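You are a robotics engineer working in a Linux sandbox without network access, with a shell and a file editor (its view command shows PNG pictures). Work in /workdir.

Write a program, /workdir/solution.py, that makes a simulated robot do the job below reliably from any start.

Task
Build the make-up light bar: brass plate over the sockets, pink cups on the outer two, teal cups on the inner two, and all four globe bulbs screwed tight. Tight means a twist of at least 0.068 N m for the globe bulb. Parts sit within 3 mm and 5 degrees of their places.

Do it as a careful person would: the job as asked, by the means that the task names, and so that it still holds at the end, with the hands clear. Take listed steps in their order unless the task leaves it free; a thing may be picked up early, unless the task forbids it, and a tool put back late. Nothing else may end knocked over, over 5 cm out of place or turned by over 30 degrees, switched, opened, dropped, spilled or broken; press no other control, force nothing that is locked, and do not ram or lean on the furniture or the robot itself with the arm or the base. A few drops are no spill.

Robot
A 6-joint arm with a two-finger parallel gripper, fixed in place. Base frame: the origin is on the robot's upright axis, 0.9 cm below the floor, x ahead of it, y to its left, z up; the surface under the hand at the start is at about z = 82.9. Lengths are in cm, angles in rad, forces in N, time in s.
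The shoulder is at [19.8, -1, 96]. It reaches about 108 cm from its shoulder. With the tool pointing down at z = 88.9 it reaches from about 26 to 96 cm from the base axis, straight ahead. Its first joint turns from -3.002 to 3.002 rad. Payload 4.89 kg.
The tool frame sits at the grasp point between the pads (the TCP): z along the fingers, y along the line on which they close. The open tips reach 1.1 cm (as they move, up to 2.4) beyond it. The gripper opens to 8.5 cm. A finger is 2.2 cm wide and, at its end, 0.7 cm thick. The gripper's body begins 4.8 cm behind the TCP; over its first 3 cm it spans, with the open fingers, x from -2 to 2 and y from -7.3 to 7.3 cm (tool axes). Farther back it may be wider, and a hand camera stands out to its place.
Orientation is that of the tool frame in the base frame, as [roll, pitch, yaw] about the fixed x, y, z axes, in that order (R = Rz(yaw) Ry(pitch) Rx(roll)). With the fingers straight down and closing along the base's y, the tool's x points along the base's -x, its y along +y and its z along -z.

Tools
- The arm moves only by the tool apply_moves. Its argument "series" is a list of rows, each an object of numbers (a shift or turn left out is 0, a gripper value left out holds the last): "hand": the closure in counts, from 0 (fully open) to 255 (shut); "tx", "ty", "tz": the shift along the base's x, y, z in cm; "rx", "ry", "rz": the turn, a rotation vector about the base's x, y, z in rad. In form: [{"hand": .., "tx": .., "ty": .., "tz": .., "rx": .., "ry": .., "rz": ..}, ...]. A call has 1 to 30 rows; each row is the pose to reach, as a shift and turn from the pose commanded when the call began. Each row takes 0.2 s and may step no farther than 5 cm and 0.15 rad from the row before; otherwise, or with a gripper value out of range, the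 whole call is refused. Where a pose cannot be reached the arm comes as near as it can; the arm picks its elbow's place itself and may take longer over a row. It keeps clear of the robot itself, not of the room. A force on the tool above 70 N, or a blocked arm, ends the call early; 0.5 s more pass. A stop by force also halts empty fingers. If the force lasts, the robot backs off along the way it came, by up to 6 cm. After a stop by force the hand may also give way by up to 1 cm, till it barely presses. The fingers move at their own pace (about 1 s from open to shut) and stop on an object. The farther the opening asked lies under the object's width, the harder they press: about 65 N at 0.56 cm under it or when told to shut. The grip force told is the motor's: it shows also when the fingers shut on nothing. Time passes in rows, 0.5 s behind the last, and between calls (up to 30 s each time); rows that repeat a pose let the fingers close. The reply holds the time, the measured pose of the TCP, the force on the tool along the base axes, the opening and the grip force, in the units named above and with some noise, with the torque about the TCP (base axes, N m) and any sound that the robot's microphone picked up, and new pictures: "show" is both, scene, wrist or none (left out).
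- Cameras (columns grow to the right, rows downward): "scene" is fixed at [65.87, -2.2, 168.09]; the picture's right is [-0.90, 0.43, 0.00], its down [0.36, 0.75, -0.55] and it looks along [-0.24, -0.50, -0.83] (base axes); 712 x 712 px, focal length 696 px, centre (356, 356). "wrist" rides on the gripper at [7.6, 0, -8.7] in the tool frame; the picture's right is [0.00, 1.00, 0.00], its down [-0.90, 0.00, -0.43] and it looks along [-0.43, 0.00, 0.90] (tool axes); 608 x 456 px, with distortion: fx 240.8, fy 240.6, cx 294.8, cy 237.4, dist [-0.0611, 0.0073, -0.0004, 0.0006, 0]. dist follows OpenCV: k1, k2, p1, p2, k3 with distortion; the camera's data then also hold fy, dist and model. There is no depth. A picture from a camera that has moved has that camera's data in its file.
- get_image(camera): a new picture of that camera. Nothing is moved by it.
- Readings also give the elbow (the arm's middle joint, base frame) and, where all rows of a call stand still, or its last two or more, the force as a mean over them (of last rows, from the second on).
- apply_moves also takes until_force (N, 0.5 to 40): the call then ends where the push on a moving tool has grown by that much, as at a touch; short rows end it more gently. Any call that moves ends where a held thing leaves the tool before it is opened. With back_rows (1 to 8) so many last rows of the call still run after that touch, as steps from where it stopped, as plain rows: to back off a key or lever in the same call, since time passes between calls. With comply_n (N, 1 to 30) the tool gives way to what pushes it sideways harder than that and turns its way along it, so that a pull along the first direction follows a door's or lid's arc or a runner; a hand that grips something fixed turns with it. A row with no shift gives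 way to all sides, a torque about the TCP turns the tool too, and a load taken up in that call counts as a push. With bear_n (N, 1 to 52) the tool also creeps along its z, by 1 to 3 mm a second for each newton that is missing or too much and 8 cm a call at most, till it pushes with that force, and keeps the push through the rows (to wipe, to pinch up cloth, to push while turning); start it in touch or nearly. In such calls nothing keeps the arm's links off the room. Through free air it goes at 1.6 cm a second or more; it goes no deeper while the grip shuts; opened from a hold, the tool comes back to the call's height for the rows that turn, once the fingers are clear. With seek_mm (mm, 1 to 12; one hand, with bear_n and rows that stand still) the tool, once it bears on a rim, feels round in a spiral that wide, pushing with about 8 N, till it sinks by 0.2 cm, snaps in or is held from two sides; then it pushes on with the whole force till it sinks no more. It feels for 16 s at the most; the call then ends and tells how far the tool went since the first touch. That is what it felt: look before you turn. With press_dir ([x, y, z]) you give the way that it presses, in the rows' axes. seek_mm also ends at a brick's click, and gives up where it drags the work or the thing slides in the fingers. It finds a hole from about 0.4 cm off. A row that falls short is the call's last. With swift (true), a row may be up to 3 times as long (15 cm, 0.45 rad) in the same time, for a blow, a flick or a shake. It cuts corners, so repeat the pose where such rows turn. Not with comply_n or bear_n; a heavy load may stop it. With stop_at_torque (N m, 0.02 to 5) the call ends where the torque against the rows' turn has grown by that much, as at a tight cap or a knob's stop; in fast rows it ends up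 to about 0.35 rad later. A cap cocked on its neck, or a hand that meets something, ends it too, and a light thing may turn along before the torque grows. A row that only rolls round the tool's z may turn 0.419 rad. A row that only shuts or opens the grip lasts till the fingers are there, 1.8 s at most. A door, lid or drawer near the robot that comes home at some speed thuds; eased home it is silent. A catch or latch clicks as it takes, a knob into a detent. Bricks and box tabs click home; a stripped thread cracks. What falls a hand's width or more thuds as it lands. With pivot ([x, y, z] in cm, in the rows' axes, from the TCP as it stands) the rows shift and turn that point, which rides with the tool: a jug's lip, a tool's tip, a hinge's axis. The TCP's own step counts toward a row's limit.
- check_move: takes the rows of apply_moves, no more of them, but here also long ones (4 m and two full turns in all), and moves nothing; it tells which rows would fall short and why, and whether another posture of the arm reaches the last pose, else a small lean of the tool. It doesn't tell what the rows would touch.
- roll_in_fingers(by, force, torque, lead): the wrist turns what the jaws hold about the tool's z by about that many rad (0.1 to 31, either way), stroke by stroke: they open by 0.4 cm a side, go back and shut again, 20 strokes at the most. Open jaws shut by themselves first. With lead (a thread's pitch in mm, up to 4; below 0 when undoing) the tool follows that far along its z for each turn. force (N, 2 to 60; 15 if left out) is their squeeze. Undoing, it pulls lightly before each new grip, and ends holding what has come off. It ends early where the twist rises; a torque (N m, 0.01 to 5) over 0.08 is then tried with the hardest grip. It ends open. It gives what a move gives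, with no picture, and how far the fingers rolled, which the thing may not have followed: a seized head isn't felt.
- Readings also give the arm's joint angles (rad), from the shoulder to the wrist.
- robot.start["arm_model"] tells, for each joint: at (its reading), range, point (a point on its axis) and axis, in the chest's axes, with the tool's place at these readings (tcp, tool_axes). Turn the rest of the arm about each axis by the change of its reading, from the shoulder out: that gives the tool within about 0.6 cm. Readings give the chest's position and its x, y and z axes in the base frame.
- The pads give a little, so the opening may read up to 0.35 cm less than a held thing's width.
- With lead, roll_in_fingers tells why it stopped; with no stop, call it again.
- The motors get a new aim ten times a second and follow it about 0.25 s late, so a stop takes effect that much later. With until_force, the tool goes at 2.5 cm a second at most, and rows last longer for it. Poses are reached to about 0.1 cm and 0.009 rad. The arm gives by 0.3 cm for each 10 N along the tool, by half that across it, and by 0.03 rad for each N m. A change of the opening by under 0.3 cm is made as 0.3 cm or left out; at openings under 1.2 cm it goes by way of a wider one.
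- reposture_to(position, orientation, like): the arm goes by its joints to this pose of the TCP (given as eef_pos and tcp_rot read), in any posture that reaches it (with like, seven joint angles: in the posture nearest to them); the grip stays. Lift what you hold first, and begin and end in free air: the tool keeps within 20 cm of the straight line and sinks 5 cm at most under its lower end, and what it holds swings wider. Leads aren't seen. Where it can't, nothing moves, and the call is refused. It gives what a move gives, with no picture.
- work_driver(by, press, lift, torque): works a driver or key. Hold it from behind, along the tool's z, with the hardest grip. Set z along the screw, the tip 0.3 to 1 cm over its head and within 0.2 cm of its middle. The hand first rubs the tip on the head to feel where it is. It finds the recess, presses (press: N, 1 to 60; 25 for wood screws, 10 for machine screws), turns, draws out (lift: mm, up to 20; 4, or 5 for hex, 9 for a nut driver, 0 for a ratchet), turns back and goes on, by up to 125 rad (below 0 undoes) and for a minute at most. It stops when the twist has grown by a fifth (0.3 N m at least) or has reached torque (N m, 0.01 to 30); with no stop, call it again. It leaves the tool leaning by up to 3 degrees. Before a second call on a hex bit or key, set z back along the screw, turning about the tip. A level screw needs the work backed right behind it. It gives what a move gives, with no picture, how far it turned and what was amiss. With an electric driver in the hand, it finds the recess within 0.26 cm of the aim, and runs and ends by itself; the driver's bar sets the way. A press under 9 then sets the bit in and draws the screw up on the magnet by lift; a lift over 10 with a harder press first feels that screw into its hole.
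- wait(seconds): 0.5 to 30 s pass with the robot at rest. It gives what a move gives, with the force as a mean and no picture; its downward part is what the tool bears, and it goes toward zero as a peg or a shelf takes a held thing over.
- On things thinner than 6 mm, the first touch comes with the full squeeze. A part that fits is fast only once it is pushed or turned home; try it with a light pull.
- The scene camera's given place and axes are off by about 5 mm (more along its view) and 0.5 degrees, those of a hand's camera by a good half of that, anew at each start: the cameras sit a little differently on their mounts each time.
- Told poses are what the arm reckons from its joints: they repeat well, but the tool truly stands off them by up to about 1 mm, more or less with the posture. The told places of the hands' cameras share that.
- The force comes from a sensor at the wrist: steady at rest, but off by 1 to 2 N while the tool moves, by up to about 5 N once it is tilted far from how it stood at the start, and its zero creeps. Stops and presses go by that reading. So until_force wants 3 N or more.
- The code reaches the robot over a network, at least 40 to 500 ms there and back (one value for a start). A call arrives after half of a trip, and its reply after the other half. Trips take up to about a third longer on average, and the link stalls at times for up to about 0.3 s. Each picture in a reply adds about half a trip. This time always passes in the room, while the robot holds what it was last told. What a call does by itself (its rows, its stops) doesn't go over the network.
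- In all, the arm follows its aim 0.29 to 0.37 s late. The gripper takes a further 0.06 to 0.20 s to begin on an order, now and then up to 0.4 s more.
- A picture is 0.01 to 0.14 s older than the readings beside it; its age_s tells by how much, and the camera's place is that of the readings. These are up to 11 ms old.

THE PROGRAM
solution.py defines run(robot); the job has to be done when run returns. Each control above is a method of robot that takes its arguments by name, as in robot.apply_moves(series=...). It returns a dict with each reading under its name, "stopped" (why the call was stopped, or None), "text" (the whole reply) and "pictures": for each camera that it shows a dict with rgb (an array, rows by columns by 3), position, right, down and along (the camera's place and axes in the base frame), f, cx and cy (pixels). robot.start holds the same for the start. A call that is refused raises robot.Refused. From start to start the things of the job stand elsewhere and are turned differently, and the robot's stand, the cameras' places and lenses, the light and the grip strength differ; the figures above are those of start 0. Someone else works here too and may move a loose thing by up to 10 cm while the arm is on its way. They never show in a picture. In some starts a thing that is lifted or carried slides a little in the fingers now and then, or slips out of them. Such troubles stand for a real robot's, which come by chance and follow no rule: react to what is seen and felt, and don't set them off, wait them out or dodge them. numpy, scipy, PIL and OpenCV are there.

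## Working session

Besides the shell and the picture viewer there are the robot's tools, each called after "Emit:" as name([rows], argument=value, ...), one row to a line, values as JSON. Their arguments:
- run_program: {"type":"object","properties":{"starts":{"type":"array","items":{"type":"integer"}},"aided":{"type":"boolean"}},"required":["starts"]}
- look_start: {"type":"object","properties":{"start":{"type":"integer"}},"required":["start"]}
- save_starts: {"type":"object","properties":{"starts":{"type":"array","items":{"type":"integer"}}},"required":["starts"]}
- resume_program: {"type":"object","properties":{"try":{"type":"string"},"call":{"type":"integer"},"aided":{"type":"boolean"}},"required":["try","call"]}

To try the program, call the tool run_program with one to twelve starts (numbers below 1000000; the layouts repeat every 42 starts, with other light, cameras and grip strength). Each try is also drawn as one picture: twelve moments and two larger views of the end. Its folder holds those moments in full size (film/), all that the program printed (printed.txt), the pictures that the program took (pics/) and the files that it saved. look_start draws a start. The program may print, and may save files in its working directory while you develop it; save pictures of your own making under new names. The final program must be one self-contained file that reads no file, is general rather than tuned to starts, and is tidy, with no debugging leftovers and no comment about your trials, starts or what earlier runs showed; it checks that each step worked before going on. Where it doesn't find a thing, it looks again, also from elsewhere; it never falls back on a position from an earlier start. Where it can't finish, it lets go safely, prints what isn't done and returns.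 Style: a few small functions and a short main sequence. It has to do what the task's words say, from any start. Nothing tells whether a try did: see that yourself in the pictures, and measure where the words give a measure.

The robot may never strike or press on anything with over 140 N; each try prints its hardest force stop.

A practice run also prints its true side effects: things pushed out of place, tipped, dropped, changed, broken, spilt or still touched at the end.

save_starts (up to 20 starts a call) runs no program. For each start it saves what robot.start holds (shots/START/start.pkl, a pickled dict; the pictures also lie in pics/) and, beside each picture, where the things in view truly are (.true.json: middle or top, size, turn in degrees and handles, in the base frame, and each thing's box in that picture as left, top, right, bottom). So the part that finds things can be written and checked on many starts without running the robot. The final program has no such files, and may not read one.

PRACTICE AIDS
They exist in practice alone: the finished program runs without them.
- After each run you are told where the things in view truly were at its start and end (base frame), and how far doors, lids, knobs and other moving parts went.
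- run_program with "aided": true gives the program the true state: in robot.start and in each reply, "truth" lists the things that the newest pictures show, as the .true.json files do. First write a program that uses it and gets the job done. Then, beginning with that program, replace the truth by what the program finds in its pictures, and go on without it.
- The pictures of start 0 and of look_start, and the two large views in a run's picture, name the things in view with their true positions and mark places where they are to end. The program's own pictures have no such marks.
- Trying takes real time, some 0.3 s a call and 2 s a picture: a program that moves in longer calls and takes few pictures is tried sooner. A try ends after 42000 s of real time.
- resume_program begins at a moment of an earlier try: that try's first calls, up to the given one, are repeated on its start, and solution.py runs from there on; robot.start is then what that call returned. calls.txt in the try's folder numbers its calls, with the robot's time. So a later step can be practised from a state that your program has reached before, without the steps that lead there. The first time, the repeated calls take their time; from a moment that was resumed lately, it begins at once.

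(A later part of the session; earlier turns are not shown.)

```bash
cd /workdir && cat src/a_head.py src/c_arm.py
```

```text
"""Builds the make-up light bar: brass plate, pink and teal cups, four bulbs screwed tight.

Lengths are in cm, angles in rad. A pose is a position and a 3 x 3 matrix of axes.
"""
from collections import namedtuple

import cv2
import numpy as np
from scipy.optimize import least_squares
from scipy.spatial.transform import Rotation

UP = np.array([0.0, 0.0, 1.0])
RNG = np.random.default_rng(0)

# The kit's nominal measures; heights count from the top of its board.
BOARD_SIZE, BOARD_Z = (55.0, 25.0), 82.9 + 1.2  # its rough height in the base frame: table and thickness
PITCH, SOCKET_TOP, SOCKET_RADII = 8.5, 4.47, (0.65, 1.15)
PLATE_SIZE, PLATE_THICK, PLATE_SEAT, HOLE_RADIUS = (34.0, 5.6), 1.5, 2.5, 1.24
CUP_HEIGHT, CUP_RADII, CUP_FOOT = 2.0, (1.2, 1.7), (1.2, 2.12)
CUP_SKIRT = ((1.1, 1.68), (1.7, 2.17))  # depth, radius
HOLDER_TOP = 2.2
CUP_LIES, BULB_LIES = 1.83, 1.17  # the axis' tilt when lying on the side
GLOBE_RADIUS, STEM, STEM_STEPS = 2.5, 5.4, ((2.9, 3.6, 0.89), (4.1, 5.2, 0.56))  # from, to, radius
THREAD, LEAD, TIGHT = 6 * np.pi, 0.254, 0.068

# The robot's measures: the wrist lies behind the TCP, beside the arm's plane and off the forearm's end.
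WRIST_BACK, WRIST_ASIDE, WRIST_LINK, WRIST_RANGE, ARM_LENGTH = 24.2, 13.4, 10.0, 2.9, 81.7
WIDE_OPEN, PLAY = 8.5, 1.4  # the fingers' full opening, and how much wider than a part they open
WORK_RANGE = (45.0, 92.0)  # from the base's axis


class Trouble(Exception):
    """A step did not work out."""


# ---------------------------------------------------------------- geometry

def unit(v):
    return v / np.linalg.norm(v, axis=-1, keepdims=True)


def level(heading):
    """The level direction at this angle from the base's x."""
    return np.stack([np.cos(heading), np.sin(heading), 0 * heading], -1)


def bearing(v):
    return np.arctan2(v[1], v[0])


def turn(rotation_vector):
    return Rotation.from_rotvec(rotation_vector).as_matrix()


def wrap(angle):
    return (angle + np.pi) % (2 * np.pi) - np.pi


def apart(a, b):
    """The distance between points as seen from above."""
    return np.linalg.norm(a[..., :2] - b[..., :2], axis=-1)


class Pose:
    """A position with three axes (the columns of a matrix); both may be arrays of them."""

    def __init__(self, position, axes=np.eye(3)):
        self.position, self.axes = np.asarray(position, float), axes

    def __matmul__(self, other):
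        return Pose(self.point(other.position), self.axes @ other.axes)

    def __add__(self, shift):
        return Pose(self.position + shift, self.axes)

    def point(self, local):
        return self.position + (self.axes @ np.asarray(local, float)[..., None])[..., 0]

    def inverse(self):
        return Pose(-self.axes.T @ self.position, self.axes.T)

    def at_height(self, z):
        return self + (z - self.position[2]) * UP

    def heading(self):
        return bearing(self.axes[:, 0])

    def tilt(self):
        return np.arccos(np.clip(self.axes[2, 2], -1, 1))


def downward(heading, lean=0.0):
    """Tool axes with the fingers down and the camera toward the heading, leaning that way."""
    x = level(heading)
    return turn(lean * np.cross(UP, x)) @ np.column_stack([x, np.cross(x, UP), -UP])


def aimed(point, heading, lean, distance):
    """The tool pose whose fingers point at the point from this distance."""
    return Pose(point, downward(heading, lean)) @ Pose(-distance * UP)


def circle(centre, radius, axis=UP, count=32):
    """A circle as short strokes (..., count, 2, 3)."""
    u = unit(np.cross(axis, [0.6, 0.8, 0.0]))
    v = np.cross(axis, u)
    angle = (np.arange(count)[:, None] * 2 * np.pi / count + [-0.01, 0.01])[..., None]
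    centre, u, v = (a[..., None, None, :] for a in (centre, radius * u, radius * v))
    return centre + u * np.cos(angle) + v * np.sin(angle)


def near_half(depth, radius, count):
    """The half of a ring round z that lies toward x."""
    ring = circle(-depth * UP, radius, count=2 * count)
    return ring[ring[:, 0, 0] > 0]


def line(start, end, count):
    return np.linspace(start, end, count)[:, None] + np.outer([-0.01, 0.01], unit(np.subtract(end, start)))


def rigid(*strokes):
    """The outline of a thing whose edges are these strokes in its own frame."""
    strokes = np.concatenate(strokes)

    def outline(pose, eye):
        points = strokes.reshape(-1, 3) @ np.swapaxes(pose.axes, -1, -2) + pose.position[..., None, :]
        return points.reshape(points.shape[:-2] + strokes.shape)
    return outline


def turned(*strokes):
    """The outline of a thing that is round about its z; the strokes are those seen from its x."""
    def outline(pose, eye):
        z = pose.axes[..., 2]
        y = unit(np.cross(z, eye - pose.position))
        return rigid(*strokes)(Pose(pose.position, np.stack([np.cross(y, z), y, z], -1)), eye)
    return outline


def cup_outline(pose, eye):
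    """A cup's edges as they show from above its rim or from under its skirt; edge on, it has none."""
    side = (unit(eye - pose.point(-UP)) * pose.axes[..., 2]).sum(-1)[..., None, None, None]
    return np.select([side > 0.2, side < -0.2], [cup_top_outline(pose, eye), cup_foot_outline(pose, eye)])


def cup_halo(pose, eye):
    """A ring that shows just outside a cup, however that lies."""
    middle = pose.point(-UP)
    return circle(middle, 2.7, unit(middle - eye))


def globe_outline(pose, eye):
    ray = pose.position - eye
    shrink = 1 - GLOBE_RADIUS ** 2 / (ray * ray).sum(-1, keepdims=True)
    return circle(eye + ray * shrink, GLOBE_RADIUS * np.sqrt(shrink), unit(ray), 64)


def stem_outline(pose, eye):
    """A bulb's neck and base; strokes that the globe hides get no length."""
    strokes = bare_stem_outline(pose, eye)
    starts = strokes[..., :1, :]
    aside = np.cross(unit(starts - eye), (pose.position - eye)[..., None, None, :])
    return np.where(np.linalg.norm(aside, axis=-1, keepdims=True) < GLOBE_RADIUS + 0.1, starts, strokes)


ROW = np.outer(np.arange(4) - 1.5, [PITCH, 0, 0])
socket_outline = rigid(*(circle(0 * UP, r) for r in SOCKET_RADII))
plate_outline = rigid(*(circle(hole, HOLE_RADIUS) for hole in ROW),
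                      *(line([-16, y, 0], [16, y, 0], 24) for y in (-PLATE_SIZE[1] / 2, PLATE_SIZE[1] / 2)))
cup_top_outline = turned(*(circle(0 * UP, r) for r in CUP_RADII), *(near_half(*ring, 16) for ring in CUP_SKIRT))
cup_foot_outline = turned(*(circle(-CUP_HEIGHT * UP, r, count=40) for r in CUP_FOOT), near_half(0, CUP_RADII[1], 16))
bare_stem_outline = turned(*(near_half(end, r, 8) for _, end, r in STEM_STEPS),
                           *(line([0, y, -start], [0, y, -end], 5) for start, end, r in STEM_STEPS for y in (-r, r)))
plate_skin = rigid(*(line([-16, y, 0], [16, y, 0], 17) for y in (-1.8, 1.8)))
cup_skin = rigid(circle(-1.6 * UP, 1.9))
globe_skin = rigid(circle(0 * UP, 1.5))


# ---------------------------------------------------------------- the arm

Posture = namedtuple("Posture", "stretch roll")


class Arm:
    """Moves the tool to absolute poses and keeps track of the pose last commanded."""

    def __init__(self, robot):
        self.robot, self.reply = robot, robot.start
        self.foot = np.add(robot.start["chest position"], robot.start["arm_model"]["point"][0])
        self.aim = self.tool
        self.mount = np.zeros(6)

    @property
    def tool(self):
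        return Pose(self.reply["eef_pos"], Rotation.from_euler("xyz", self.reply["tcp_rot"]).as_matrix())

    def facing(self, point):
        """The heading from the point to the robot."""
        return bearing(self.foot - point)

    def posture(self, pose):
        """How far the arm is stretched and its last joint turned at this pose of the tool."""
        wrist = pose.point([0, 0, -WRIST_BACK]) - self.foot
        across = level(bearing(wrist) + np.arccos(min(WRIST_ASIDE / np.hypot(*wrist[:2]), 1)))
        link = unit(np.cross(across, pose.axes[:, 2]))
        return Posture(np.linalg.norm(wrist + WRIST_LINK * link - WRIST_ASIDE * across), -bearing(link @ pose.axes))

    def roll_to(self, pose):
        return self.posture(pose).roll - self.posture(self.aim).roll

    def way_to(self, pose):
        return np.r_[pose.position - self.aim.position, Rotation.from_matrix(pose.axes @ self.aim.axes.T).as_rotvec()]

    def share_gone(self, way):
        """How much of the way the tool has gone; a turn of 0.1 rad weighs as much as 1 cm."""
        went = self.way_to(self.tool)
        went[5] = way[5] / 2 + wrap(went[5] - way[5] / 2)
        weighted = way * np.repeat([1, 100], 3)
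        return went @ weighted / max(way @ weighted, 1e-9)

    def send(self, way, count, opening=None, rest=0, **options):
        """Go the way (a shift and a turn) in so many rows; tells whether it was stopped."""
        rows = [as_row(way * min(i / count, 1), opening) for i in range(1, count + rest + 1)]
        try:
            self.reply = self.robot.apply_moves(series=rows, **options)
        except self.robot.Refused as refusal:
            raise Trouble(f"a move was refused ({refusal})") from refusal
        stopped = bool(self.reply["stopped"])
        if stopped:
            way = way * self.share_gone(way)
        self.aim = Pose(self.aim.position + way[:3], turn(way[3:]) @ self.aim.axes)
        if "bear_n" in options or np.linalg.norm(self.way_to(self.tool)[:3]) > 0.3:
            self.aim = self.tool
        return stopped

    def move(self, pose, opening=None, step=4.0, **options):
        """Go straight to the pose, turning the way round that the wrist allows."""
        if abs(self.roll_to(pose)) > 2.2:
            halfway = self.aim.axes @ turn(self.roll_to(pose) / 2 * UP)
            self.move(Pose((self.aim.position + pose.position) / 2, halfway), opening, step)
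        way = self.way_to(pose)
        count = np.ceil(max(np.linalg.norm(way[:3]) / step, np.linalg.norm(way[3:]) / 0.14, 1))
        stopped = self.send(way, int(min(count, 28)), opening, **options)
        if "until_force" not in options and np.linalg.norm(pose.position - self.tool.position) > 0.5:
            raise Trouble(self.reply["stopped"] or "the hand did not get where it was sent")
        return stopped

    def hover(self, pose, opening=None, step=4.0):
        """Go to a pose in free air, or a little inward of it if the arm's reach ends before it."""
        try:
            self.move(pose, opening, step)
        except Trouble:
            if self.reply["stopped"]:
                raise
            self.move(pose + 4 * level(self.facing(pose.position)), opening, step)

    def feel_to(self, pose, force=5.0):
        """Go gently toward the pose; tells whether something was touched on the way."""
        return self.move(pose, step=0.3, until_force=force)

    def swing_toward(self, point):
        """Turn the whole arm a little toward the point, which takes its elbow away from the stand."""
        axes = turn(np.clip(wrap(self.facing(point) - self.facing(self.aim.position)), -0.3, 0.3) * UP)
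        self.move(Pose(self.foot, axes) @ (self.aim + -self.foot))

    def grip(self, opening):
        self.send(np.zeros(6), 1, opening, rest=2)

    def holds(self, width=None):
        """Whether the fingers press on something, of this width if one is given."""
        return self.reply["gripper_force"] > 5 and (width is None or abs(self.reply["width"] - width) < 0.25)

    def look(self, pose=None, opening=None):
        """The hand camera's view from the pose, once the arm is still."""
        self.move(pose or self.aim, opening, rest=2, show="wrist")
        return View(self.reply["pictures"]["wrist"], self.mount)

    def reaches(self, pose):
        """Whether the tool can take the pose, with some reach and some turn of the wrist to spare."""
        stretch, roll = self.posture(pose)
        if stretch > ARM_LENGTH - 2 or abs(roll) > WRIST_RANGE:
            return False
        unrolled = Pose(pose.position, pose.axes @ turn(-self.roll_to(pose) * UP))
        return "would fall short" not in self.robot.check_move(series=[as_row(self.way_to(unrolled))])

    def view_of(self, point, offset, heading=None):
        """A view with the point at this offset from the tool, which leans to reach; else None."""
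        for lean in (0, 0.2, 0.35, 0.5, 0.6, 0.75):
            axes = downward(self.facing(point) if heading is None or lean else heading, lean)
            pose = Pose(point - axes @ offset, axes)
            if self.reaches(pose):
                return self.look(pose, WIDE_OPEN)
        return None


def as_row(way, opening=None):
    row = dict(zip(("tx", "ty", "tz", "rx", "ry", "rz"), map(float, way)))
    if opening is not None:
        row["hand"] = float(np.clip(255 * (1 - opening / WIDE_OPEN), 0, 255))
    return row
```

```bash
cd /workdir && cat src/d_task.py
```

```text
# ---------------------------------------------------------------- the parts and where they are

# A part's frame sits in the middle of its top (a bulb's: of its globe), with z along its axis.
# skin: where it shows its tint; radius, below, above: its extent; width: where it is gripped;
# grip: the TCP's height over it; seat: its height over the socket's top once it is on;
# height, spread: where it may be over the board; loose: how far a guess may be off (shifts, turns).
Part = namedtuple("Part", "name tint outline skin radius below above width grip seat height spread loose")
PLATE = Part("brass plate", "brass", plate_outline, plate_skin, radius=2.8, below=PLATE_THICK, above=0.0,
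             width=5.6, grip=0.9, seat=PLATE_SEAT - SOCKET_TOP, height=1.5, spread=5.0,
             loose=(1.0, 1.0, 1.5, 0.9, 0.2, 0.06))
PINK = Part("pink cup", "pink", cup_outline, cup_skin, radius=2.1, below=CUP_HEIGHT, above=0.0,
            width=3.35, grip=1.45, seat=0.03, height=3.45, spread=3.05, loose=(1.2, 1.2, 1.4, 0.45, 0.45, 0.3))
TEAL = PINK._replace(name="teal cup", tint="teal")
BULB = Part("bulb", "white", globe_outline, globe_skin, radius=GLOBE_RADIUS, below=STEM, above=GLOBE_RADIUS,
            width=5.0, grip=0.5, seat=STEM - 1.0, height=5.0, spread=4.5, loose=(1.3, 1.3, 2.0, 0, 0, 0))
CUPS = (PINK, TEAL)
CUP_RESTS = turn([(0, 0, 0), (np.pi, 0, 0), *CUP_LIES * level(np.arange(6) * np.pi / 3)])
GOOD_FIT = 0.8


def board_guesses(scene):
    """Yields where the fixed camera sees the board, then places round the spot that it looks at."""
    yield see_board(scene)
    watched = scene.eye + scene.axes[2] * (BOARD_Z - scene.eye[2]) / scene.axes[2, 2]
    for heading in bearing(watched) + np.array([0, 0.35, -0.35, -0.7, 0, 0.7]):
        yield Pose(np.mean(WORK_RANGE) * level(heading) + BOARD_Z * UP, turn((heading + np.pi / 2) * UP))


def find_bar(arm):
    """A rough pose of the sockets' row, with y toward the robot, and the board's colour."""
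    for board in filter(None, board_guesses(View(arm.robot.start["pictures"]["scene"]))):
        along = board.heading() + np.pi * (np.sin(arm.facing(board.position) - board.heading()) < 0)
        arm.swing_toward(board.position)
        for x, y in ((-9, 3), (0, 8), (9, 3), (-9, -2)):
            spot = board.position + turn(along * UP) @ (x, y, 0)
            view = arm.view_of(spot, (3, 0, 24), along + np.pi / 2)
            for row in rows_among(bores(view, spot + SOCKET_TOP * UP, 25)) if view else []:
                bar = row_pose(view, row, along)
                view = arm.view_of(bar.point([1, -6, -SOCKET_TOP]), (3, 0, 24), bar.heading() + np.pi / 2) or view
                colours = view.colour(plane_grid(bar.point([10, -9, -SOCKET_TOP]), 12, 0.5))
                return bar, np.median(colours[greenest(colours, 0.45)], 0)
    raise Trouble("the light bar is nowhere to be seen")


def sight_sockets(arm, bar):
    """Look at the row from many sides; gives (picture, socket, pixel) for each socket seen."""
    sightings = []
    for side, lean, x, distance in ((1, 0, 0, 20), (1, 0, -8, 8), (0, 0, -4, 10), (1, 0.45, 8, 10),
                                    (1, -0.4, 0, 12), (2, 0.3, 4, 10), (2, -0.1, -6, 8)):
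        axes = downward(bar.heading() + side * np.pi / 2, lean)
        pose = Pose(bar.point([x, 0, 0]) - axes @ (3, 0, distance), axes)
        if arm.reaches(pose):
            view = arm.look(pose)
            for k, guess in enumerate(bar.point(ROW)):
                top = see_socket(view, guess, 1.5) if view.shows(guess) else None
                if top is not None:
                    sightings.append((view.picture, k, view.project(top)))
    return sightings


def calibrate(arm, bar):
    """The exact pose of the sockets' row; corrects the hand camera's place along with it."""
    def misses(p):
        tops = Pose(p[6:9], turn(p[9] * UP)).point(ROW * p[10])
        pixels = [View(picture, p[:6]).project(tops[k]) - pixel for picture, k, pixel in sightings]
        return np.r_[np.ravel(pixels) / 0.3, p[:3] / 0.3, p[3:6] / 0.006, (p[10] - 1) / 0.01]

    def slopes(p):
        return np.transpose([(misses(p + d) - misses(p - d)) / 2e-3 for d in 1e-3 * np.eye(11)])

    for _ in range(3):
        sightings = sight_sockets(arm, bar)
        best = least_squares(misses, np.r_[arm.mount, bar.position, bar.heading(), 1], slopes, loss="soft_l1")
        arm.mount, bar = best.x[:6], Pose(best.x[6:9], turn(best.x[9] * UP))
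        if len(sightings) >= 12 and np.median(abs(best.fun)) < 1:
            return bar
    raise Trouble("the sockets cannot be measured")


class Bench:
    """What is known of the work place: the bar, the parts on it and the loose things round it."""

    def __init__(self, arm):
        self.arm = arm
        rough, self.green = find_bar(arm)
        self.bar = calibrate(arm, rough)
        self.floor = self.bar.position[2] - SOCKET_TOP
        self.across = self.bar.heading() + np.pi / 2
        self.placed, self.loose, self.holders = [], {}, []
        self.look_first, self.bumps = {}, []

    def spot(self, x, y):
        """A point on the board: x along the bar from its middle, y toward the robot."""
        return self.bar.point([x, y, -SOCKET_TOP])

    def covers(self, point, margin=0.0):
        """Whether the point is on the board or on the free table before and beside it."""
        x, y, _ = self.bar.inverse().point(point)
        return -40 - margin < x < 56 + margin and -24 - margin < y < 21 + margin

    def place_of(self, part, socket):
        return self.bar @ Pose((0 if socket is None else ROW[socket]) + part.seat * UP)

    def columns(self):
        """The known things as upright columns: x, y, top, radius and whether the top is a dome."""
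        along = self.bar.point(np.outer(np.linspace(-15, 15, 16), [1, 0, 0]))
        things = self.placed + [(part, pose) for part, poses in self.loose.items() for pose in poses]
        return np.array([[*p[:2], self.floor + PLATE_SEAT, 2.7, 0] for p in along]
                        + [[*p, SOCKET_RADII[1], 0] for p in self.bar.point(ROW)]
                        + [[*p[:2], self.floor + HOLDER_TOP, 1.9, 0] for p in self.holders]
                        + [[*(pose.position + part.above * UP), part.radius, part is BULB] for part, pose in things])

    def top_under(self, points, margin):
        """The height of the highest known thing within the margin of each point."""
        columns = self.columns()
        top, radius, dome = columns[:, 2:].T
        out = np.maximum(apart(points[..., None, :], columns) - margin, 0)
        sag = dome * (radius - np.sqrt(np.maximum(radius ** 2 - out ** 2, 0)))
        return np.where(out < radius, top - sag, 0).max(-1)

    def rise(self):
        """Take the hand up over everything on the board."""
        self.arm.hover(self.arm.aim.at_height(max(self.arm.aim.position[2], self.floor + 13.5)))


def guesses(bench, view, part, centre):
    """Rough poses at which the view may show such a part."""
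    grid = plane_grid(np.r_[centre[:2], bench.floor + part.height], 26, 0.2 if part is PLATE else 0.3)
    if part is PLATE:
        holes = peaks(view.match(circle(grid, HOLE_RADIUS, count=16), 1.0).mean(-1), grid, 0.4)
        return [row_pose(view, row, bench.bar.heading()) for row in rows_among(holes)][:8]
    mask = tint_masks(view.colour(grid), bench.green)[part.tint]
    return [Pose(spot) for spot in spots(mask, grid, part.radius) if bench.covers(spot, 2)][:12]


def is_tinted(bench, views, part, pose):
    """Whether the views show the part's colour at this pose; a fallen cup's must also end round it."""
    def share(strokes):
        colours = [view.colour(strokes(pose, view.eye)) for view in views]
        return tint_masks(np.array(colours), bench.green)[part.tint].mean()

    if part in CUPS and pose.tilt() > 0.7:
        return share(part.skin) > 0.4 and share(cup_halo) < 0.12
    return share(part.skin) > 0.2


def locate(bench, views, part, guess, reach, along=None):
    """The part's pose near the guess and how well it fits; a cup may have fallen over."""
    starts, shares = [guess], [1.0]
    if part in CUPS:
        starts, shares = [Pose(guess.point(-UP) + axes[:, 2], axes) for axes in CUP_RESTS], [1.4, 0.8]
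    best, best_quality = guess, 0
    for pose in starts:
        for share in shares:
            pose, quality = fit(views, part.outline, pose, share * np.array(reach), along)
            rests = pose.position[2] < bench.floor + part.height + part.spread + 0.5
            if quality > best_quality and rests and is_tinted(bench, views, part, pose):
                best, best_quality = pose, quality
        if best_quality > GOOD_FIT and best.tilt() < 0.7:
            break
    return best, best_quality


def survey(bench, view, part, centre):
    """The poses of the loose parts of this kind that the view shows."""
    found = []
    for guess in guesses(bench, view, part, centre):
        reach, axes = part.loose, None
        if part is not PLATE:
            axes = view.ray_axes(guess.position)
            reach = (1.0, 1.0, part.spread / abs(axes[2, 2])) + reach[3:]
        pose, quality = locate(bench, [view], part, guess, reach, axes)
        known = found + [place for kind, place in bench.placed if kind is part]
        is_new = all(np.linalg.norm(pose.position - other.position) > 2.5 for other in known)
        if quality > GOOD_FIT and is_new and bench.covers(pose.position):
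            found.append(pose)
    return found


def with_stem(views, globe, reach):
    """A bulb's pose, turned to where its stem shows; unturned where the globe hides that."""
    pose, quality = fit(views, stem_outline, globe, (0, 0, 0, reach, reach, 0))
    return pose if quality > 0.52 else globe


def close_views(bench, part, point):
    """Yields two close views of the point and, if more is needed, these with two from the sides."""
    height = max(7.0, bench.top_under(point, 12) + 3 - point[2])
    heading = bench.across if part is PLATE else bench.arm.facing(point)
    bench.rise()
    views = []
    for stations in ([(0, (4, -4, height + 3)), (0, (0, 0, height))],
                     [(1.6, (2, 0, height + 2)), (-1.6, (2, 0, height + 2))]):
        views += filter(None, [bench.arm.view_of(point, offset, heading + side) for side, offset in stations])
        if views:
            yield views


def inspect(bench, part, guess):
    """The part's pose as close views show it, or None if it is not there."""
    for views in close_views(bench, part, guess.position):
        pose, quality = locate(bench, views, part, guess, part.loose)
        if quality < 0.55:
            break
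        if part is BULB:
            pose = with_stem(views, Pose(pose.position), 3.0)
        lying = part is BULB and pose.position[2] < bench.floor + STEM - 0.6
        if quality > GOOD_FIT and not (lying and pose.tilt() < 0.1):
            return pose if pose.tilt() > 0.08 else Pose(pose.position, turn(pose.heading() * UP))
    return None


def lookouts(bench, part):
    """Places to look for a part from above: where one was last left, then all round the board."""
    places = [(x, y) for y in (-9, 4, 15) for x in ((30, 0, 15, -20) if part in CUPS else (0, 30, 15, -20))]
    if part in bench.look_first:
        x, y, _ = bench.bar.inverse().point(bench.look_first[part])
        places.insert(0, (x, max(y, -14)))
    return [bench.spot(x, y) for x, y in places + [(44, 6)]]


def search(bench, part, near):
    """Find a loose part, if possible the nearest; where one proves not to be there, look afresh."""
    stations, dismissed = lookouts(bench, part), []
    near = bench.look_first.pop(part, near)
    while stations:
        bench.rise()
        view = bench.arm.view_of(stations[0], (3, 0, 24))
        found = bench.loose[part] = survey(bench, view, part, stations[0]) if view else []
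        if view and not bench.holders:
            bench.loose[BULB] = survey(bench, view, BULB, stations[0])
            bench.holders = [bulb.position for bulb in bench.loose[BULB]]
        fresh = [pose for pose in found if all(apart(pose.position, point) > 3 for point in dismissed)]
        if not fresh:
            stations.pop(0)
            continue
        guess = min(fresh, key=lambda pose: apart(pose.position, near))
        pose = inspect(bench, part, guess)
        if pose is not None:
            found.remove(guess)
            return pose
        dismissed.append(guess.position)
    raise Trouble(f"no {part.name} is to be seen")


# ---------------------------------------------------------------- handling

def tip_length(opening):
    """How far the finger tips reach beyond the TCP."""
    return 2.5 - 1.4 * (opening / WIDE_OPEN) ** 2


def hand_points(opening):
    """Points on the outside of the fingers, the gripper's body and its camera."""
    half, tip = opening / 2, tip_length(opening)
    corners = ((1.1, half, tip), (1.1, half + 0.7, tip), (1.1, half + 0.8, -0.5), (1.9, half + 2.2, -2.5),
               (2, half / 2 + 5.2, -5), (2, half / 2 + 5.2, -8), (2, 3.5, -4.8), (2, 0, -4.8), (4, 3, -9), (4, 3, -16))
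    points = [(sx * x, sy * y, z) for x, y, z in corners for sx in (-1, 0, 1) for sy in (-1, 1)]
    return np.array(points + [(x, y, -7.5) for x in (6, 10) for y in (-4, 0, 4)])


def ways_to_grip(part, pose):
    """Tool poses that would grip the part, each with how awkward it makes the carrying."""
    if part is PLATE:
        for x in np.arange(-8.4, 8.5, 1.4):
            for heading in (np.pi, 0):
                yield pose @ Pose([x, 0, part.grip], downward(heading)), 0.1 * abs(x)
        return
    for heading in np.radians(np.arange(0, 360, 10)):
        if part is BULB:  # leaning, so that the camera sees the stem; or with the tips, just to shift it
            for lean in (0.25, 0.45, 0.6, 0.75):
                yield pose @ aimed(0 * UP, heading, lean, part.grip), 2 * lean
            yield aimed(pose.position, heading, 0, tip_length(part.width) + 0.1), 4
        elif pose.tilt() < 1.2:
            for lean in (0, 0.2, 0.35, 0.5, 0.7, 0.9):
                yield pose @ aimed(0.55 * np.sin(lean) * UP, heading, lean, part.grip), 2 * lean
        else:  # a fallen cup is taken by its skirt, to tip it up in steps
            for back, cost in ((0.55, 0), (0, 3)):
                yield pose @ aimed(-1.85 * UP, heading, pose.tilt() - back, 1.1), cost


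def best_grip(bench, part, pose):
    """The handiest tool pose within reach that grips the part and keeps clear of other things."""
    ground = min(bench.floor, pose.position[2] - 1.5)
    options = []
    for tool, cost in ways_to_grip(part, pose):
        lean = np.pi - tool.tilt()
        if lean < 1.1:
            points = tool.point(hand_points(part.width + PLAY))
            clash = np.maximum(np.maximum(bench.top_under(points, 0.2), ground) - points[:, 2], 0).sum()
            bumps = sum(np.linalg.norm(bump.position - tool.position) < 1.3
                        and np.linalg.norm(bump.axes - tool.axes) < 0.7 for bump in bench.bumps)
            cost += 3 * (clash + bumps + lean ** 2) + 0.3 * abs(bench.arm.posture(tool).roll)
            options.append((cost, tool))
    for _, tool in sorted(options, key=lambda option: option[0]):
        if bench.arm.reaches(tool):
            return tool
    raise Trouble(f"the {part.name} is out of reach")


def approach(arm, tool, opening):
    """Come down to the pose, the last bit along the fingers; tells whether the hand got there."""
    before = tool @ Pose(-3 * UP)
    arm.hover(arm.aim + 8 * np.sin(tool.tilt()) * UP)
    arm.hover(before.at_height(max(arm.aim.position[2], before.position[2])), opening)
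    touched = arm.feel_to(before, 6) or arm.feel_to(tool, 6)
    return not touched or np.linalg.norm(arm.tool.position - tool.position) < 0.4


def pick(bench, part, pose, tool):
    """Grip the part with the hand at this pose; gives the part's pose in the tool's frame."""
    arm = bench.arm
    if not approach(arm, tool, part.width + PLAY):
        bench.bumps.append(tool)
        raise Trouble(f"something is in the way round the {part.name}")
    held = arm.tool.inverse() @ pose
    arm.grip(part.width - 0.4)
    check_hold(arm, part)
    return Pose(held.position * [1, 0, 1], held.axes)


def check_hold(arm, part):
    if not arm.holds(part.width):
        raise Trouble(f"the {part.name} is not in the fingers")


def in_hand(arm, part, held, view):
    """The held part's pose in the tool's frame, corrected if the view shows that it has slid."""
    before = arm.tool @ held
    turns = (0, 0, 0) if part is BULB else (0.03, 0.4, 0.03)
    pose, quality = fit([view], part.outline, before, (1.0, 0.15, 1.0) + turns, arm.tool.axes)
    if part is BULB:
        pose = with_stem([view], pose, 0.4)
    marks = ROW[1:3] if part is PLATE else np.outer([0, -part.below], UP)
    shift = np.linalg.norm(view.project(pose.point(marks)) - view.project(before.point(marks)), axis=1).max()
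    return arm.tool.inverse() @ pose if quality > 0.5 and shift > 2.5 else held


def tool_for(bench, part, held, place):
    """The tool pose that has the held part at the place; a round part may be turned any way."""
    if part is PLATE:
        return place @ held.inverse()
    axes = downward(bench.across)
    axes = Rotation.align_vectors([UP], [axes @ held.axes[:, 2]])[0].as_matrix() @ axes
    return Pose(place.position - axes @ held.position, axes)


def tool_for_shifting(bench, part, held):
    """The tool pose that lays the held part on the board's free end, handier than it lay."""
    lean = np.clip(np.pi - held.tilt() - (BULB_LIES if part is BULB else 0), 0, 0.7)
    roll = np.clip(-bearing(-held.axes[:, 2]), -2.2, 2.2)
    axes = downward(bench.across, lean) @ turn(roll * UP)
    return Pose(bench.spot(24, -7) - axes @ held.position, axes)


def carry(bench, part, held, tool):
    """Lift the part over what stands on the way and take the hand to above this pose."""
    arm = bench.arm
    now, goal = arm.tool @ held, tool @ held
    ends = 1.2 * ROW if part is PLATE else 0 * ROW
    top = bench.top_under(np.linspace(now.point(ends), goal.point(ends), 30), part.radius + 0.8).max()
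    height = max(max(top, bench.bar.position[2]) + part.below + 1.3, now.position[2] + 2)
    arm.move(arm.aim + 2 * UP, step=0.7)
    arm.hover(arm.aim + (height - now.position[2] - 2) * UP, step=2)
    check_hold(arm, part)
    arm.move(tool + (height - goal.position[2]) * UP, step=2.5)
    check_hold(arm, part)


def set_down(bench, part, held, tool):
    carry(bench, part, held, tool)
    bench.arm.feel_to(tool + -0.3 * UP, 4)


def seat(bench, part, held, socket):
    """Lower the held part onto its socket (the plate: onto all four); tells whether it went home."""
    arm = bench.arm
    for _ in range(3):
        aside = (0 if part is PLATE else -8) * level(bench.across)
        carry(bench, part, held, tool_for(bench, part, held, bench.place_of(part, socket) + aside))
        view = arm.look()
        held = in_hand(arm, part, held, view)
        if part is not PLATE:
            expected = bench.bar.point(ROW[socket])
            top = see_socket(view, expected, 1.0) if view.shows(expected) else None
            bench.bar += 0 if top is None else top - expected
        home = tool_for(bench, part, held, bench.place_of(part, socket))
        arm.move(home + (part.below - part.seat + 0.9) * UP, step=2)
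        arm.feel_to(home + -0.5 * UP)
        if arm.holds(part.width) and arm.tool.position[2] > home.position[2] + 0.5:
            arm.send(np.zeros(6), 4, bear_n=8, seek_mm=5, press_dir=[0, 0, -1])
            arm.feel_to(arm.aim.at_height(home.position[2] - 0.5))
        if not arm.holds(part.width) or arm.tool.position[2] < home.position[2] + 0.5:
            return True
    return False


def let_go(bench):
    """Open the fingers a little, draw them back and rise."""
    arm = bench.arm
    if arm.holds():
        arm.grip(arm.reply["width"] + PLAY)
    arm.move(arm.aim @ Pose(-4 * UP), step=2, until_force=20)
    bench.rise()


def pull_clear(bench, plate):
    """Dip the shut fingers' corner into a hole of the plate and draw it away from the bar."""
    arm = bench.arm
    away = -level(bench.across)
    hole = min(plate.point(ROW[1:3]), key=lambda point: point @ away)
    corner = Pose([-1.1, 0, tip_length(0)])
    approach(arm, Pose(hole + 0.3 * away - 0.8 * UP, downward(bench.across, -0.4)) @ corner.inverse(), 0)
    arm.feel_to(arm.aim + (3 * away + 0.1 * UP), 20)


def sits(bench, part, socket):
    """Look whether the part shows at its place as well as in any pose near it, and note it if so."""
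    place = bench.place_of(part, socket)
    rivals = [place @ Pose([x, 0, 0]) for x in ((-PITCH, 0, PITCH) if part is PLATE else (0,))]
    for views in close_views(bench, part, place.position):
        pose, quality = fit(views, part.outline, place, 0.35 * np.array(part.loose))
        needed = max(GOOD_FIT, *(fit(views, part.outline, rival, part.loose)[1] for rival in rivals)) - 0.1
        if quality > needed and pose.tilt() < 0.15 and is_tinted(bench, views, part, pose):
            bench.placed.append((part, pose))
            bench.look_first.pop(part, None)
            return True
    return False


def bring(bench, part, socket, pose):
    """Take the part to its socket, or else lay it handier; tells whether it went home."""
    from_bar = bench.bar.inverse().point(pose.position)
    if part is PLATE and -7 < from_bar[1] < 0 and from_bar[2] < part.seat - 0.5:
        pull_clear(bench, pose)
        return False
    if part in CUPS and pose.tilt() >= 1.2:
        part = part._replace(width=2 * part.radius)
    tool = best_grip(bench, part, pose)
    held = pick(bench, part, pose, tool)
    if np.pi - held.tilt() > 1.0:
        tool = tool_for_shifting(bench, part, held)
    elif seat(bench, part, held, socket):
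        return True
    set_down(bench, part, held, tool)
    return False


def install(bench, part, socket):
    """Fetch a part and put it on its socket; tells whether it is seen to sit there."""
    if part in bench.look_first and sits(bench, part, socket):
        return True
    pose = search(bench, part, bench.place_of(part, socket).position)
    try:
        went_home = bring(bench, part, socket, pose)
    finally:
        bench.look_first[part] = bench.arm.tool.position
    let_go(bench)
    return went_home and sits(bench, part, socket)


def twist(arm, angle, rate, limit):
    """Turn the gripped bulb in along its thread; gives how far it went and whether it was stopped."""
    before = arm.aim.heading()
    way = np.r_[0, 0, -LEAD * angle / (2 * np.pi), 0, 0, -angle]
    stopped = arm.send(way, int(np.ceil(angle / rate)), stop_at_torque=limit)
    return wrap(before - arm.aim.heading() - angle / 2) + angle / 2, stopped


def regrip(arm, heading):
    arm.grip(BULB.width + 1.0)
    back = wrap(heading - arm.aim.heading() - 2.0) + 2.0
    arm.send(np.r_[0, 0, 0, 0, 0, back], max(1, int(np.ceil(abs(back) / 0.4))))
    arm.grip(BULB.width - 0.35)
    check_hold(arm, BULB)


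def resists(arm):
    """Whether the bulb holds against twice the twist asked for, tried in a few tiny turns."""
    for angle in (0.01, 0.005, 0.005, 0.01):
        arm.send(np.r_[0, 0, 0, 0, 0, -angle], 1, rest=2)
        if arm.reply["torque"][2] > 2 * TIGHT:
            return True
    return False


def turn_till_tight(arm, first):
    """Turn in strokes that begin at the heading `first`, slowly near the thread's end."""
    turned, room, snug, stopped = 0.0, 0.0, False, False
    for _ in range(60):
        if room < 0.2:
            regrip(arm, first)
            room = 4.05
        if snug:
            angle, stopped = twist(arm, min(room, 0.23), 0.008, 0.2)
        elif turned < THREAD - 1.4:
            angle, stopped = twist(arm, min(room, THREAD - 1.3 - turned), 0.2, 0.2)
        else:
            angle, snug = twist(arm, min(room, 1.15), 0.04, 0.035)
        turned, room = turned + angle, room - angle
        if stopped or turned > THREAD + 2 * np.pi:
            break
    return resists(arm)


def globe_height(bench, socket):
    """Look how high the globe stands over its socket; if it has moved aside, so has the bar."""
    top, globe = bench.bar.point(ROW[socket]), inspect(bench, BULB, bench.place_of(BULB, socket))
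    if globe is None:
        raise Trouble("the bulb is not to be seen in its socket")
    if apart(globe.position, top) > 0.6:
        bench.bar += (globe.position - top) * [1, 1, 0]
    return globe.position[2] - top[2]


def screw(bench, socket):
    """Screw in the bulb that stands in the socket; tells whether it is felt tight and seen sunk."""
    arm, height = bench.arm, globe_height(bench, socket)
    globe = bench.bar.point(ROW[socket] + height * UP)
    first = arm.facing(globe) + 2.0
    if not approach(arm, aimed(globe, first, 0, BULB.grip), BULB.width + PLAY):
        raise Trouble("something is in the way round the bulb")
    tight = turn_till_tight(arm, first)
    let_go(bench)
    return tight and globe_height(bench, socket) < BULB.seat - 0.35


# ---------------------------------------------------------------- the job

def complete(bench, step, *arguments):
    """Repeat a step till its own check tells that it is done; what is held at a mishap is put down."""
    arm = bench.arm
    for _ in range(8):
        try:
            if step(bench, *arguments):
                return
        except Trouble as trouble:
            print(f"Trying again: {trouble}.")
            if arm.holds():
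                arm.feel_to(arm.aim.at_height(bench.floor), 4)
            let_go(bench)
    raise Trouble("this step does not work out")


def run(robot):
    steps = [("the brass plate", install, PLATE, None)]
    for cup, k in ((PINK, 0), (PINK, 3), (TEAL, 1), (TEAL, 2)):
        steps += [(f"the {cup.name} on socket {k + 1}", install, cup, k)]
    for k in range(4):
        steps += [(f"the bulb in socket {k + 1}", install, BULB, k), (f"tightening bulb {k + 1}", screw, k)]
    arm = Arm(robot)
    try:
        bench = Bench(arm)
        while steps:
            complete(bench, *steps[0][1:])
            steps.pop(0)
        print("The light bar is built.")
    except Trouble as trouble:
        print(f"Stopped: {trouble}. Not done: {', '.join(step[0] for step in steps)}.")
        if arm.holds():
            arm.grip(arm.reply["width"] + PLAY)
    arm.feel_to(arm.aim + 6 * UP, 10)
```

```bash
cd /workdir && cat src/a_head.py src/b_view.py src/c_arm.py src/d_task.py > solution.py && python -m py_compile solution.py && awk 'length>120' solution.py | wc -l && wc -l solution.py && cp solution.py final_candidate_3.py && cp -r src src_v6 && grep -n -i -E "truth|open\(|pickle|debug|start [0-9]|trial|harness|imwrite|save" solution.py; python -m pyflakes solution.py 2>&1 | head; cat src/b_view.py
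```

```text
0
1041 solution.py
python3.13: No module named pyflakes

# ---------------------------------------------------------------- pictures

class View:
    """A picture with its camera; `mount` is a small shift and turn of that camera."""

    def __init__(self, picture, mount=np.zeros(6)):
        self.picture = picture
        told = np.array([picture[k] for k in ("right", "down", "along")], float)
        self.eye = picture["position"] + mount[:3] @ told
        self.axes = turn(mount[3:]) @ told
        self.edge_fields = {}

    def project(self, points):
        p = self.picture
        local = ((points - self.eye) @ self.axes.T).astype(np.float32)
        depth = np.maximum(local[..., 2], 0.1)
        x, y = local[..., 0] / depth, local[..., 1] / depth
        k1, k2, p1, p2 = map(float, p.get("dist", np.zeros(5))[:4])
        r = np.minimum(x * x + y * y, 4)
        gain = 1 + r * (k1 + r * k2)
        return np.stack([p["cx"] + p["f"] * (x * gain + 2 * p1 * x * y + p2 * (r + 2 * x * x)),
                         p["cy"] + p.get("fy", p["f"]) * (y * gain + p1 * (r + 2 * y * y) + 2 * p2 * x * y)], -1)

    @staticmethod
    def read(layer, pixels):
        """The layer's values at these pixels; zero outside the picture."""
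        grid = pixels.reshape(len(pixels), -1, 2).astype(np.float32)
        values = cv2.remap(layer, grid, None, cv2.INTER_LINEAR)
        return values.reshape(pixels.shape[:-1] + layer.shape[2:])

    def shows(self, point):
        """Whether the point lies well inside the hand camera's picture, above the fingers."""
        column, row = self.project(point)
        return 30 < column < 578 and 25 < row < 270

    def ray_axes(self, point):
        """Axes whose z runs from the camera to the point and whose x is the picture's right."""
        z = unit(point - self.eye)
        y = unit(np.cross(z, self.axes[0]))
        return np.column_stack([np.cross(y, z), y, z])

    def colour(self, points):
        return self.read(self.picture["rgb"].astype(np.float32) / 255, self.project(points))

    def edges(self, blur):
        """Edge strength against its surroundings, as a vector at twice the gradient's angle."""
        if blur not in self.edge_fields:
            image = cv2.GaussianBlur(self.picture["rgb"].astype(np.float32), (0, 0), blur)
            gy, gx = np.gradient(image, axis=(0, 1))
            energy = (gx * gx + gy * gy).sum(-1) + 1e-6
            around = cv2.GaussianBlur(energy, (0, 0), 2.5 * blur) + (4 / blur) ** 2
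            field = np.dstack([(gx * gx - gy * gy).sum(-1), (2 * gx * gy).sum(-1)])
            self.edge_fields[blur] = field / np.sqrt(energy * around)[..., None]
        return self.edge_fields[blur]

    def match(self, strokes, blur=0.8):
        """How well each stroke lies on an edge: about 1 on a clear one, 0 on none."""
        ends = self.project(strokes)
        edge = self.read(self.edges(blur), ends.mean(-2))
        dx, dy = np.moveaxis(ends[..., 1, :] - ends[..., 0, :], -1, 0)
        along = edge[..., 0] * (dy * dy - dx * dx) - edge[..., 1] * 2 * dx * dy
        return np.maximum(along / (dx * dx + dy * dy + 1e-9), 0)


def greenest(rgb, share, slack=0.0):
    """Which colours are among the greenest share of them or within the slack of it, in any light."""
    greenness, lit = np.log((rgb[..., 1] + 0.02) / (rgb[..., 0] + 0.02)), rgb.max(-1) > 0.1
    return lit & (greenness > np.quantile(np.r_[greenness[lit], 0], 1 - share) - slack)


def plane_grid(centre, reach, step):
    """Points (rows along y, columns along x) of a level square round the centre."""
    x, y = np.meshgrid(*[np.arange(-reach, reach + step / 2, step)] * 2)
    return centre + np.dstack([x, y, 0 * x])


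def see_board(view):
    """The green board's middle, within the arm's working range, and the way that it lies; or None."""
    grid = plane_grid(BOARD_Z * UP, 124, 1.0)
    possible = (apart(grid, 0 * UP) > WORK_RANGE[0]) & (apart(grid, 0 * UP) < WORK_RANGE[1])
    rgb = view.colour(grid)
    green = (greenest(rgb, 0.03, slack=0.15) & (rgb[..., 1] > 1.1 * rgb[..., 2])).astype(np.float32)
    patch = plane_grid(np.zeros(3), 38, 1.0)
    board, best = None, 0.25
    for heading in np.radians(np.arange(0, 180, 2)):
        beyond = np.maximum(abs(patch @ level(heading)) - BOARD_SIZE[0] / 2,
                            abs(patch @ level(heading + np.pi / 2)) - BOARD_SIZE[1] / 2)
        inside, border, around = beyond < 0, (beyond > -3) & (beyond < 0), (beyond > 0) & (beyond < 4)
        kernel = (inside / inside.sum() + border / border.sum()) / 2 - around / around.sum()
        score = cv2.filter2D(green, -1, kernel, borderType=cv2.BORDER_CONSTANT) * possible
        if score.max() > best:
            board, best = Pose(grid.reshape(-1, 3)[score.argmax()], turn(heading * UP)), score.max()
    return board


def tint_masks(rgb, green):
    """Where the colours are those of each part; the board's green serves as the white balance."""
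    r, g, b = np.moveaxis(np.log((rgb + 0.02) / (green + 0.02)), -1, 0)
    red, blue, lit = r - g, b - g, rgb.max(-1) > 0.1
    return {"brass": lit & (red > 0.2) & (blue < -0.2),
            "teal": lit & (red < -0.2) & (blue > -0.1),
            "pink": lit & (red > 0.3) & (red < 1.0) & (blue > 0.14),
            "white": (g > 0.3) & (red > 0.03) & (red < 0.32) & (blue > 0.08)}


def spots(mask, grid, radius):
    """The middles of round patches of about this radius in the mask, the clearest first."""
    step = grid[0, 1, 0] - grid[0, 0, 0]
    out = apart(plane_grid(np.zeros(3), step * np.ceil(1.5 * radius / step), step), 0 * UP) / radius
    disc, around = (out > 0.4) & (out < 1), (out > 1.15) & (out < 1.5)
    kernel = disc / disc.sum() - around / around.sum()
    score = cv2.filter2D(mask.astype(np.float32), -1, kernel, borderType=cv2.BORDER_CONSTANT)
    return peaks(score, grid, 0.3)


def fit(views, outline, guess, reach, along=None):
    """The pose near the guess whose outline lies best on the views' edges, and how well it does.

    reach: how far to search, as shifts along and turns about the axes `along` (the guess's own).
    """
    along = guess.axes if along is None else along

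    def posed(change):
        return Pose(guess.position + change[..., :3] @ along.T, turn(change[..., 3:] @ along.T) @ guess.axes)

    reach = np.array(reach, float)
    pool = reach * RNG.uniform(-1, 1, (3000, 6)) * RNG.uniform(0, 1, (3000, 1)) ** 0.5
    for blur in [2.5] * 3 + [1.5] * 4 + [0.9] * 9:
        poses = posed(pool)
        score = np.mean([view.match(outline(poses, view.eye), blur).mean(-1) for view in views], 0)
        best = pool[np.argsort(-score)[:30]]
        a, b, c = best[RNG.integers(30, size=(3, 400))]
        children = a + (b - c) * RNG.uniform(0, 1, (400, 1)) + reach * RNG.normal(0, 0.01 * blur, (400, 6))
        pool = np.vstack([best, np.clip(children, -reach, reach)])
    return posed(best[:8].mean(0)), score.max()


def peaks(score, grid, floor):
    """The places of the score's local maxima, best first."""
    top = (score >= cv2.dilate(score, np.ones((11, 11)))) & (score > floor)
    return grid[top][np.argsort(-score[top])][:40]


def rows_among(points):
    """Each set of four points that stand in a line at the sockets' pitch."""
    for i, end in enumerate(points):
        for start in points[:i]:
            row = np.linspace(start, end, 4)
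            gaps = apart(row[:, None], points).min(1)
            if abs(apart(start, end) / (3 * PITCH) - 1) < 0.15 and gaps.max() < 0.45:
                yield row


def row_pose(view, row, heading):
    """The pose of a row, at the distance that its pitch tells and with its x about the heading."""
    middle = view.eye + (row.mean(0) - view.eye) * 3 * PITCH / apart(row[0], row[3])
    return Pose(middle, turn((heading + wrap(2 * (bearing(row[3] - row[0]) - heading)) / 2) * UP))


def bores(view, centre, reach):
    """Places near the centre, at its height, that show a dark bore in a white ring."""
    grid = plane_grid(centre, reach, 0.1)
    blue = view.colour(grid)[..., 2].copy()
    ring = cv2.circle(np.zeros((19, 19), np.uint8), (9, 9), 9, 1)
    return peaks(cv2.erode(blue, ring) - cv2.blur(blue, (7, 7)), grid, 0.08)


def see_socket(view, guess, reach):
    """The middle of the socket's top near the guess, taken at the guess's height, or None."""
    for spot in bores(view, guess, reach + 1)[:1]:
        pose, quality = fit([view], socket_outline, Pose(spot), (0.25, 0.25, 0, 0, 0, 0))
        if quality > 0.35:
            return pose.position
    return None
```

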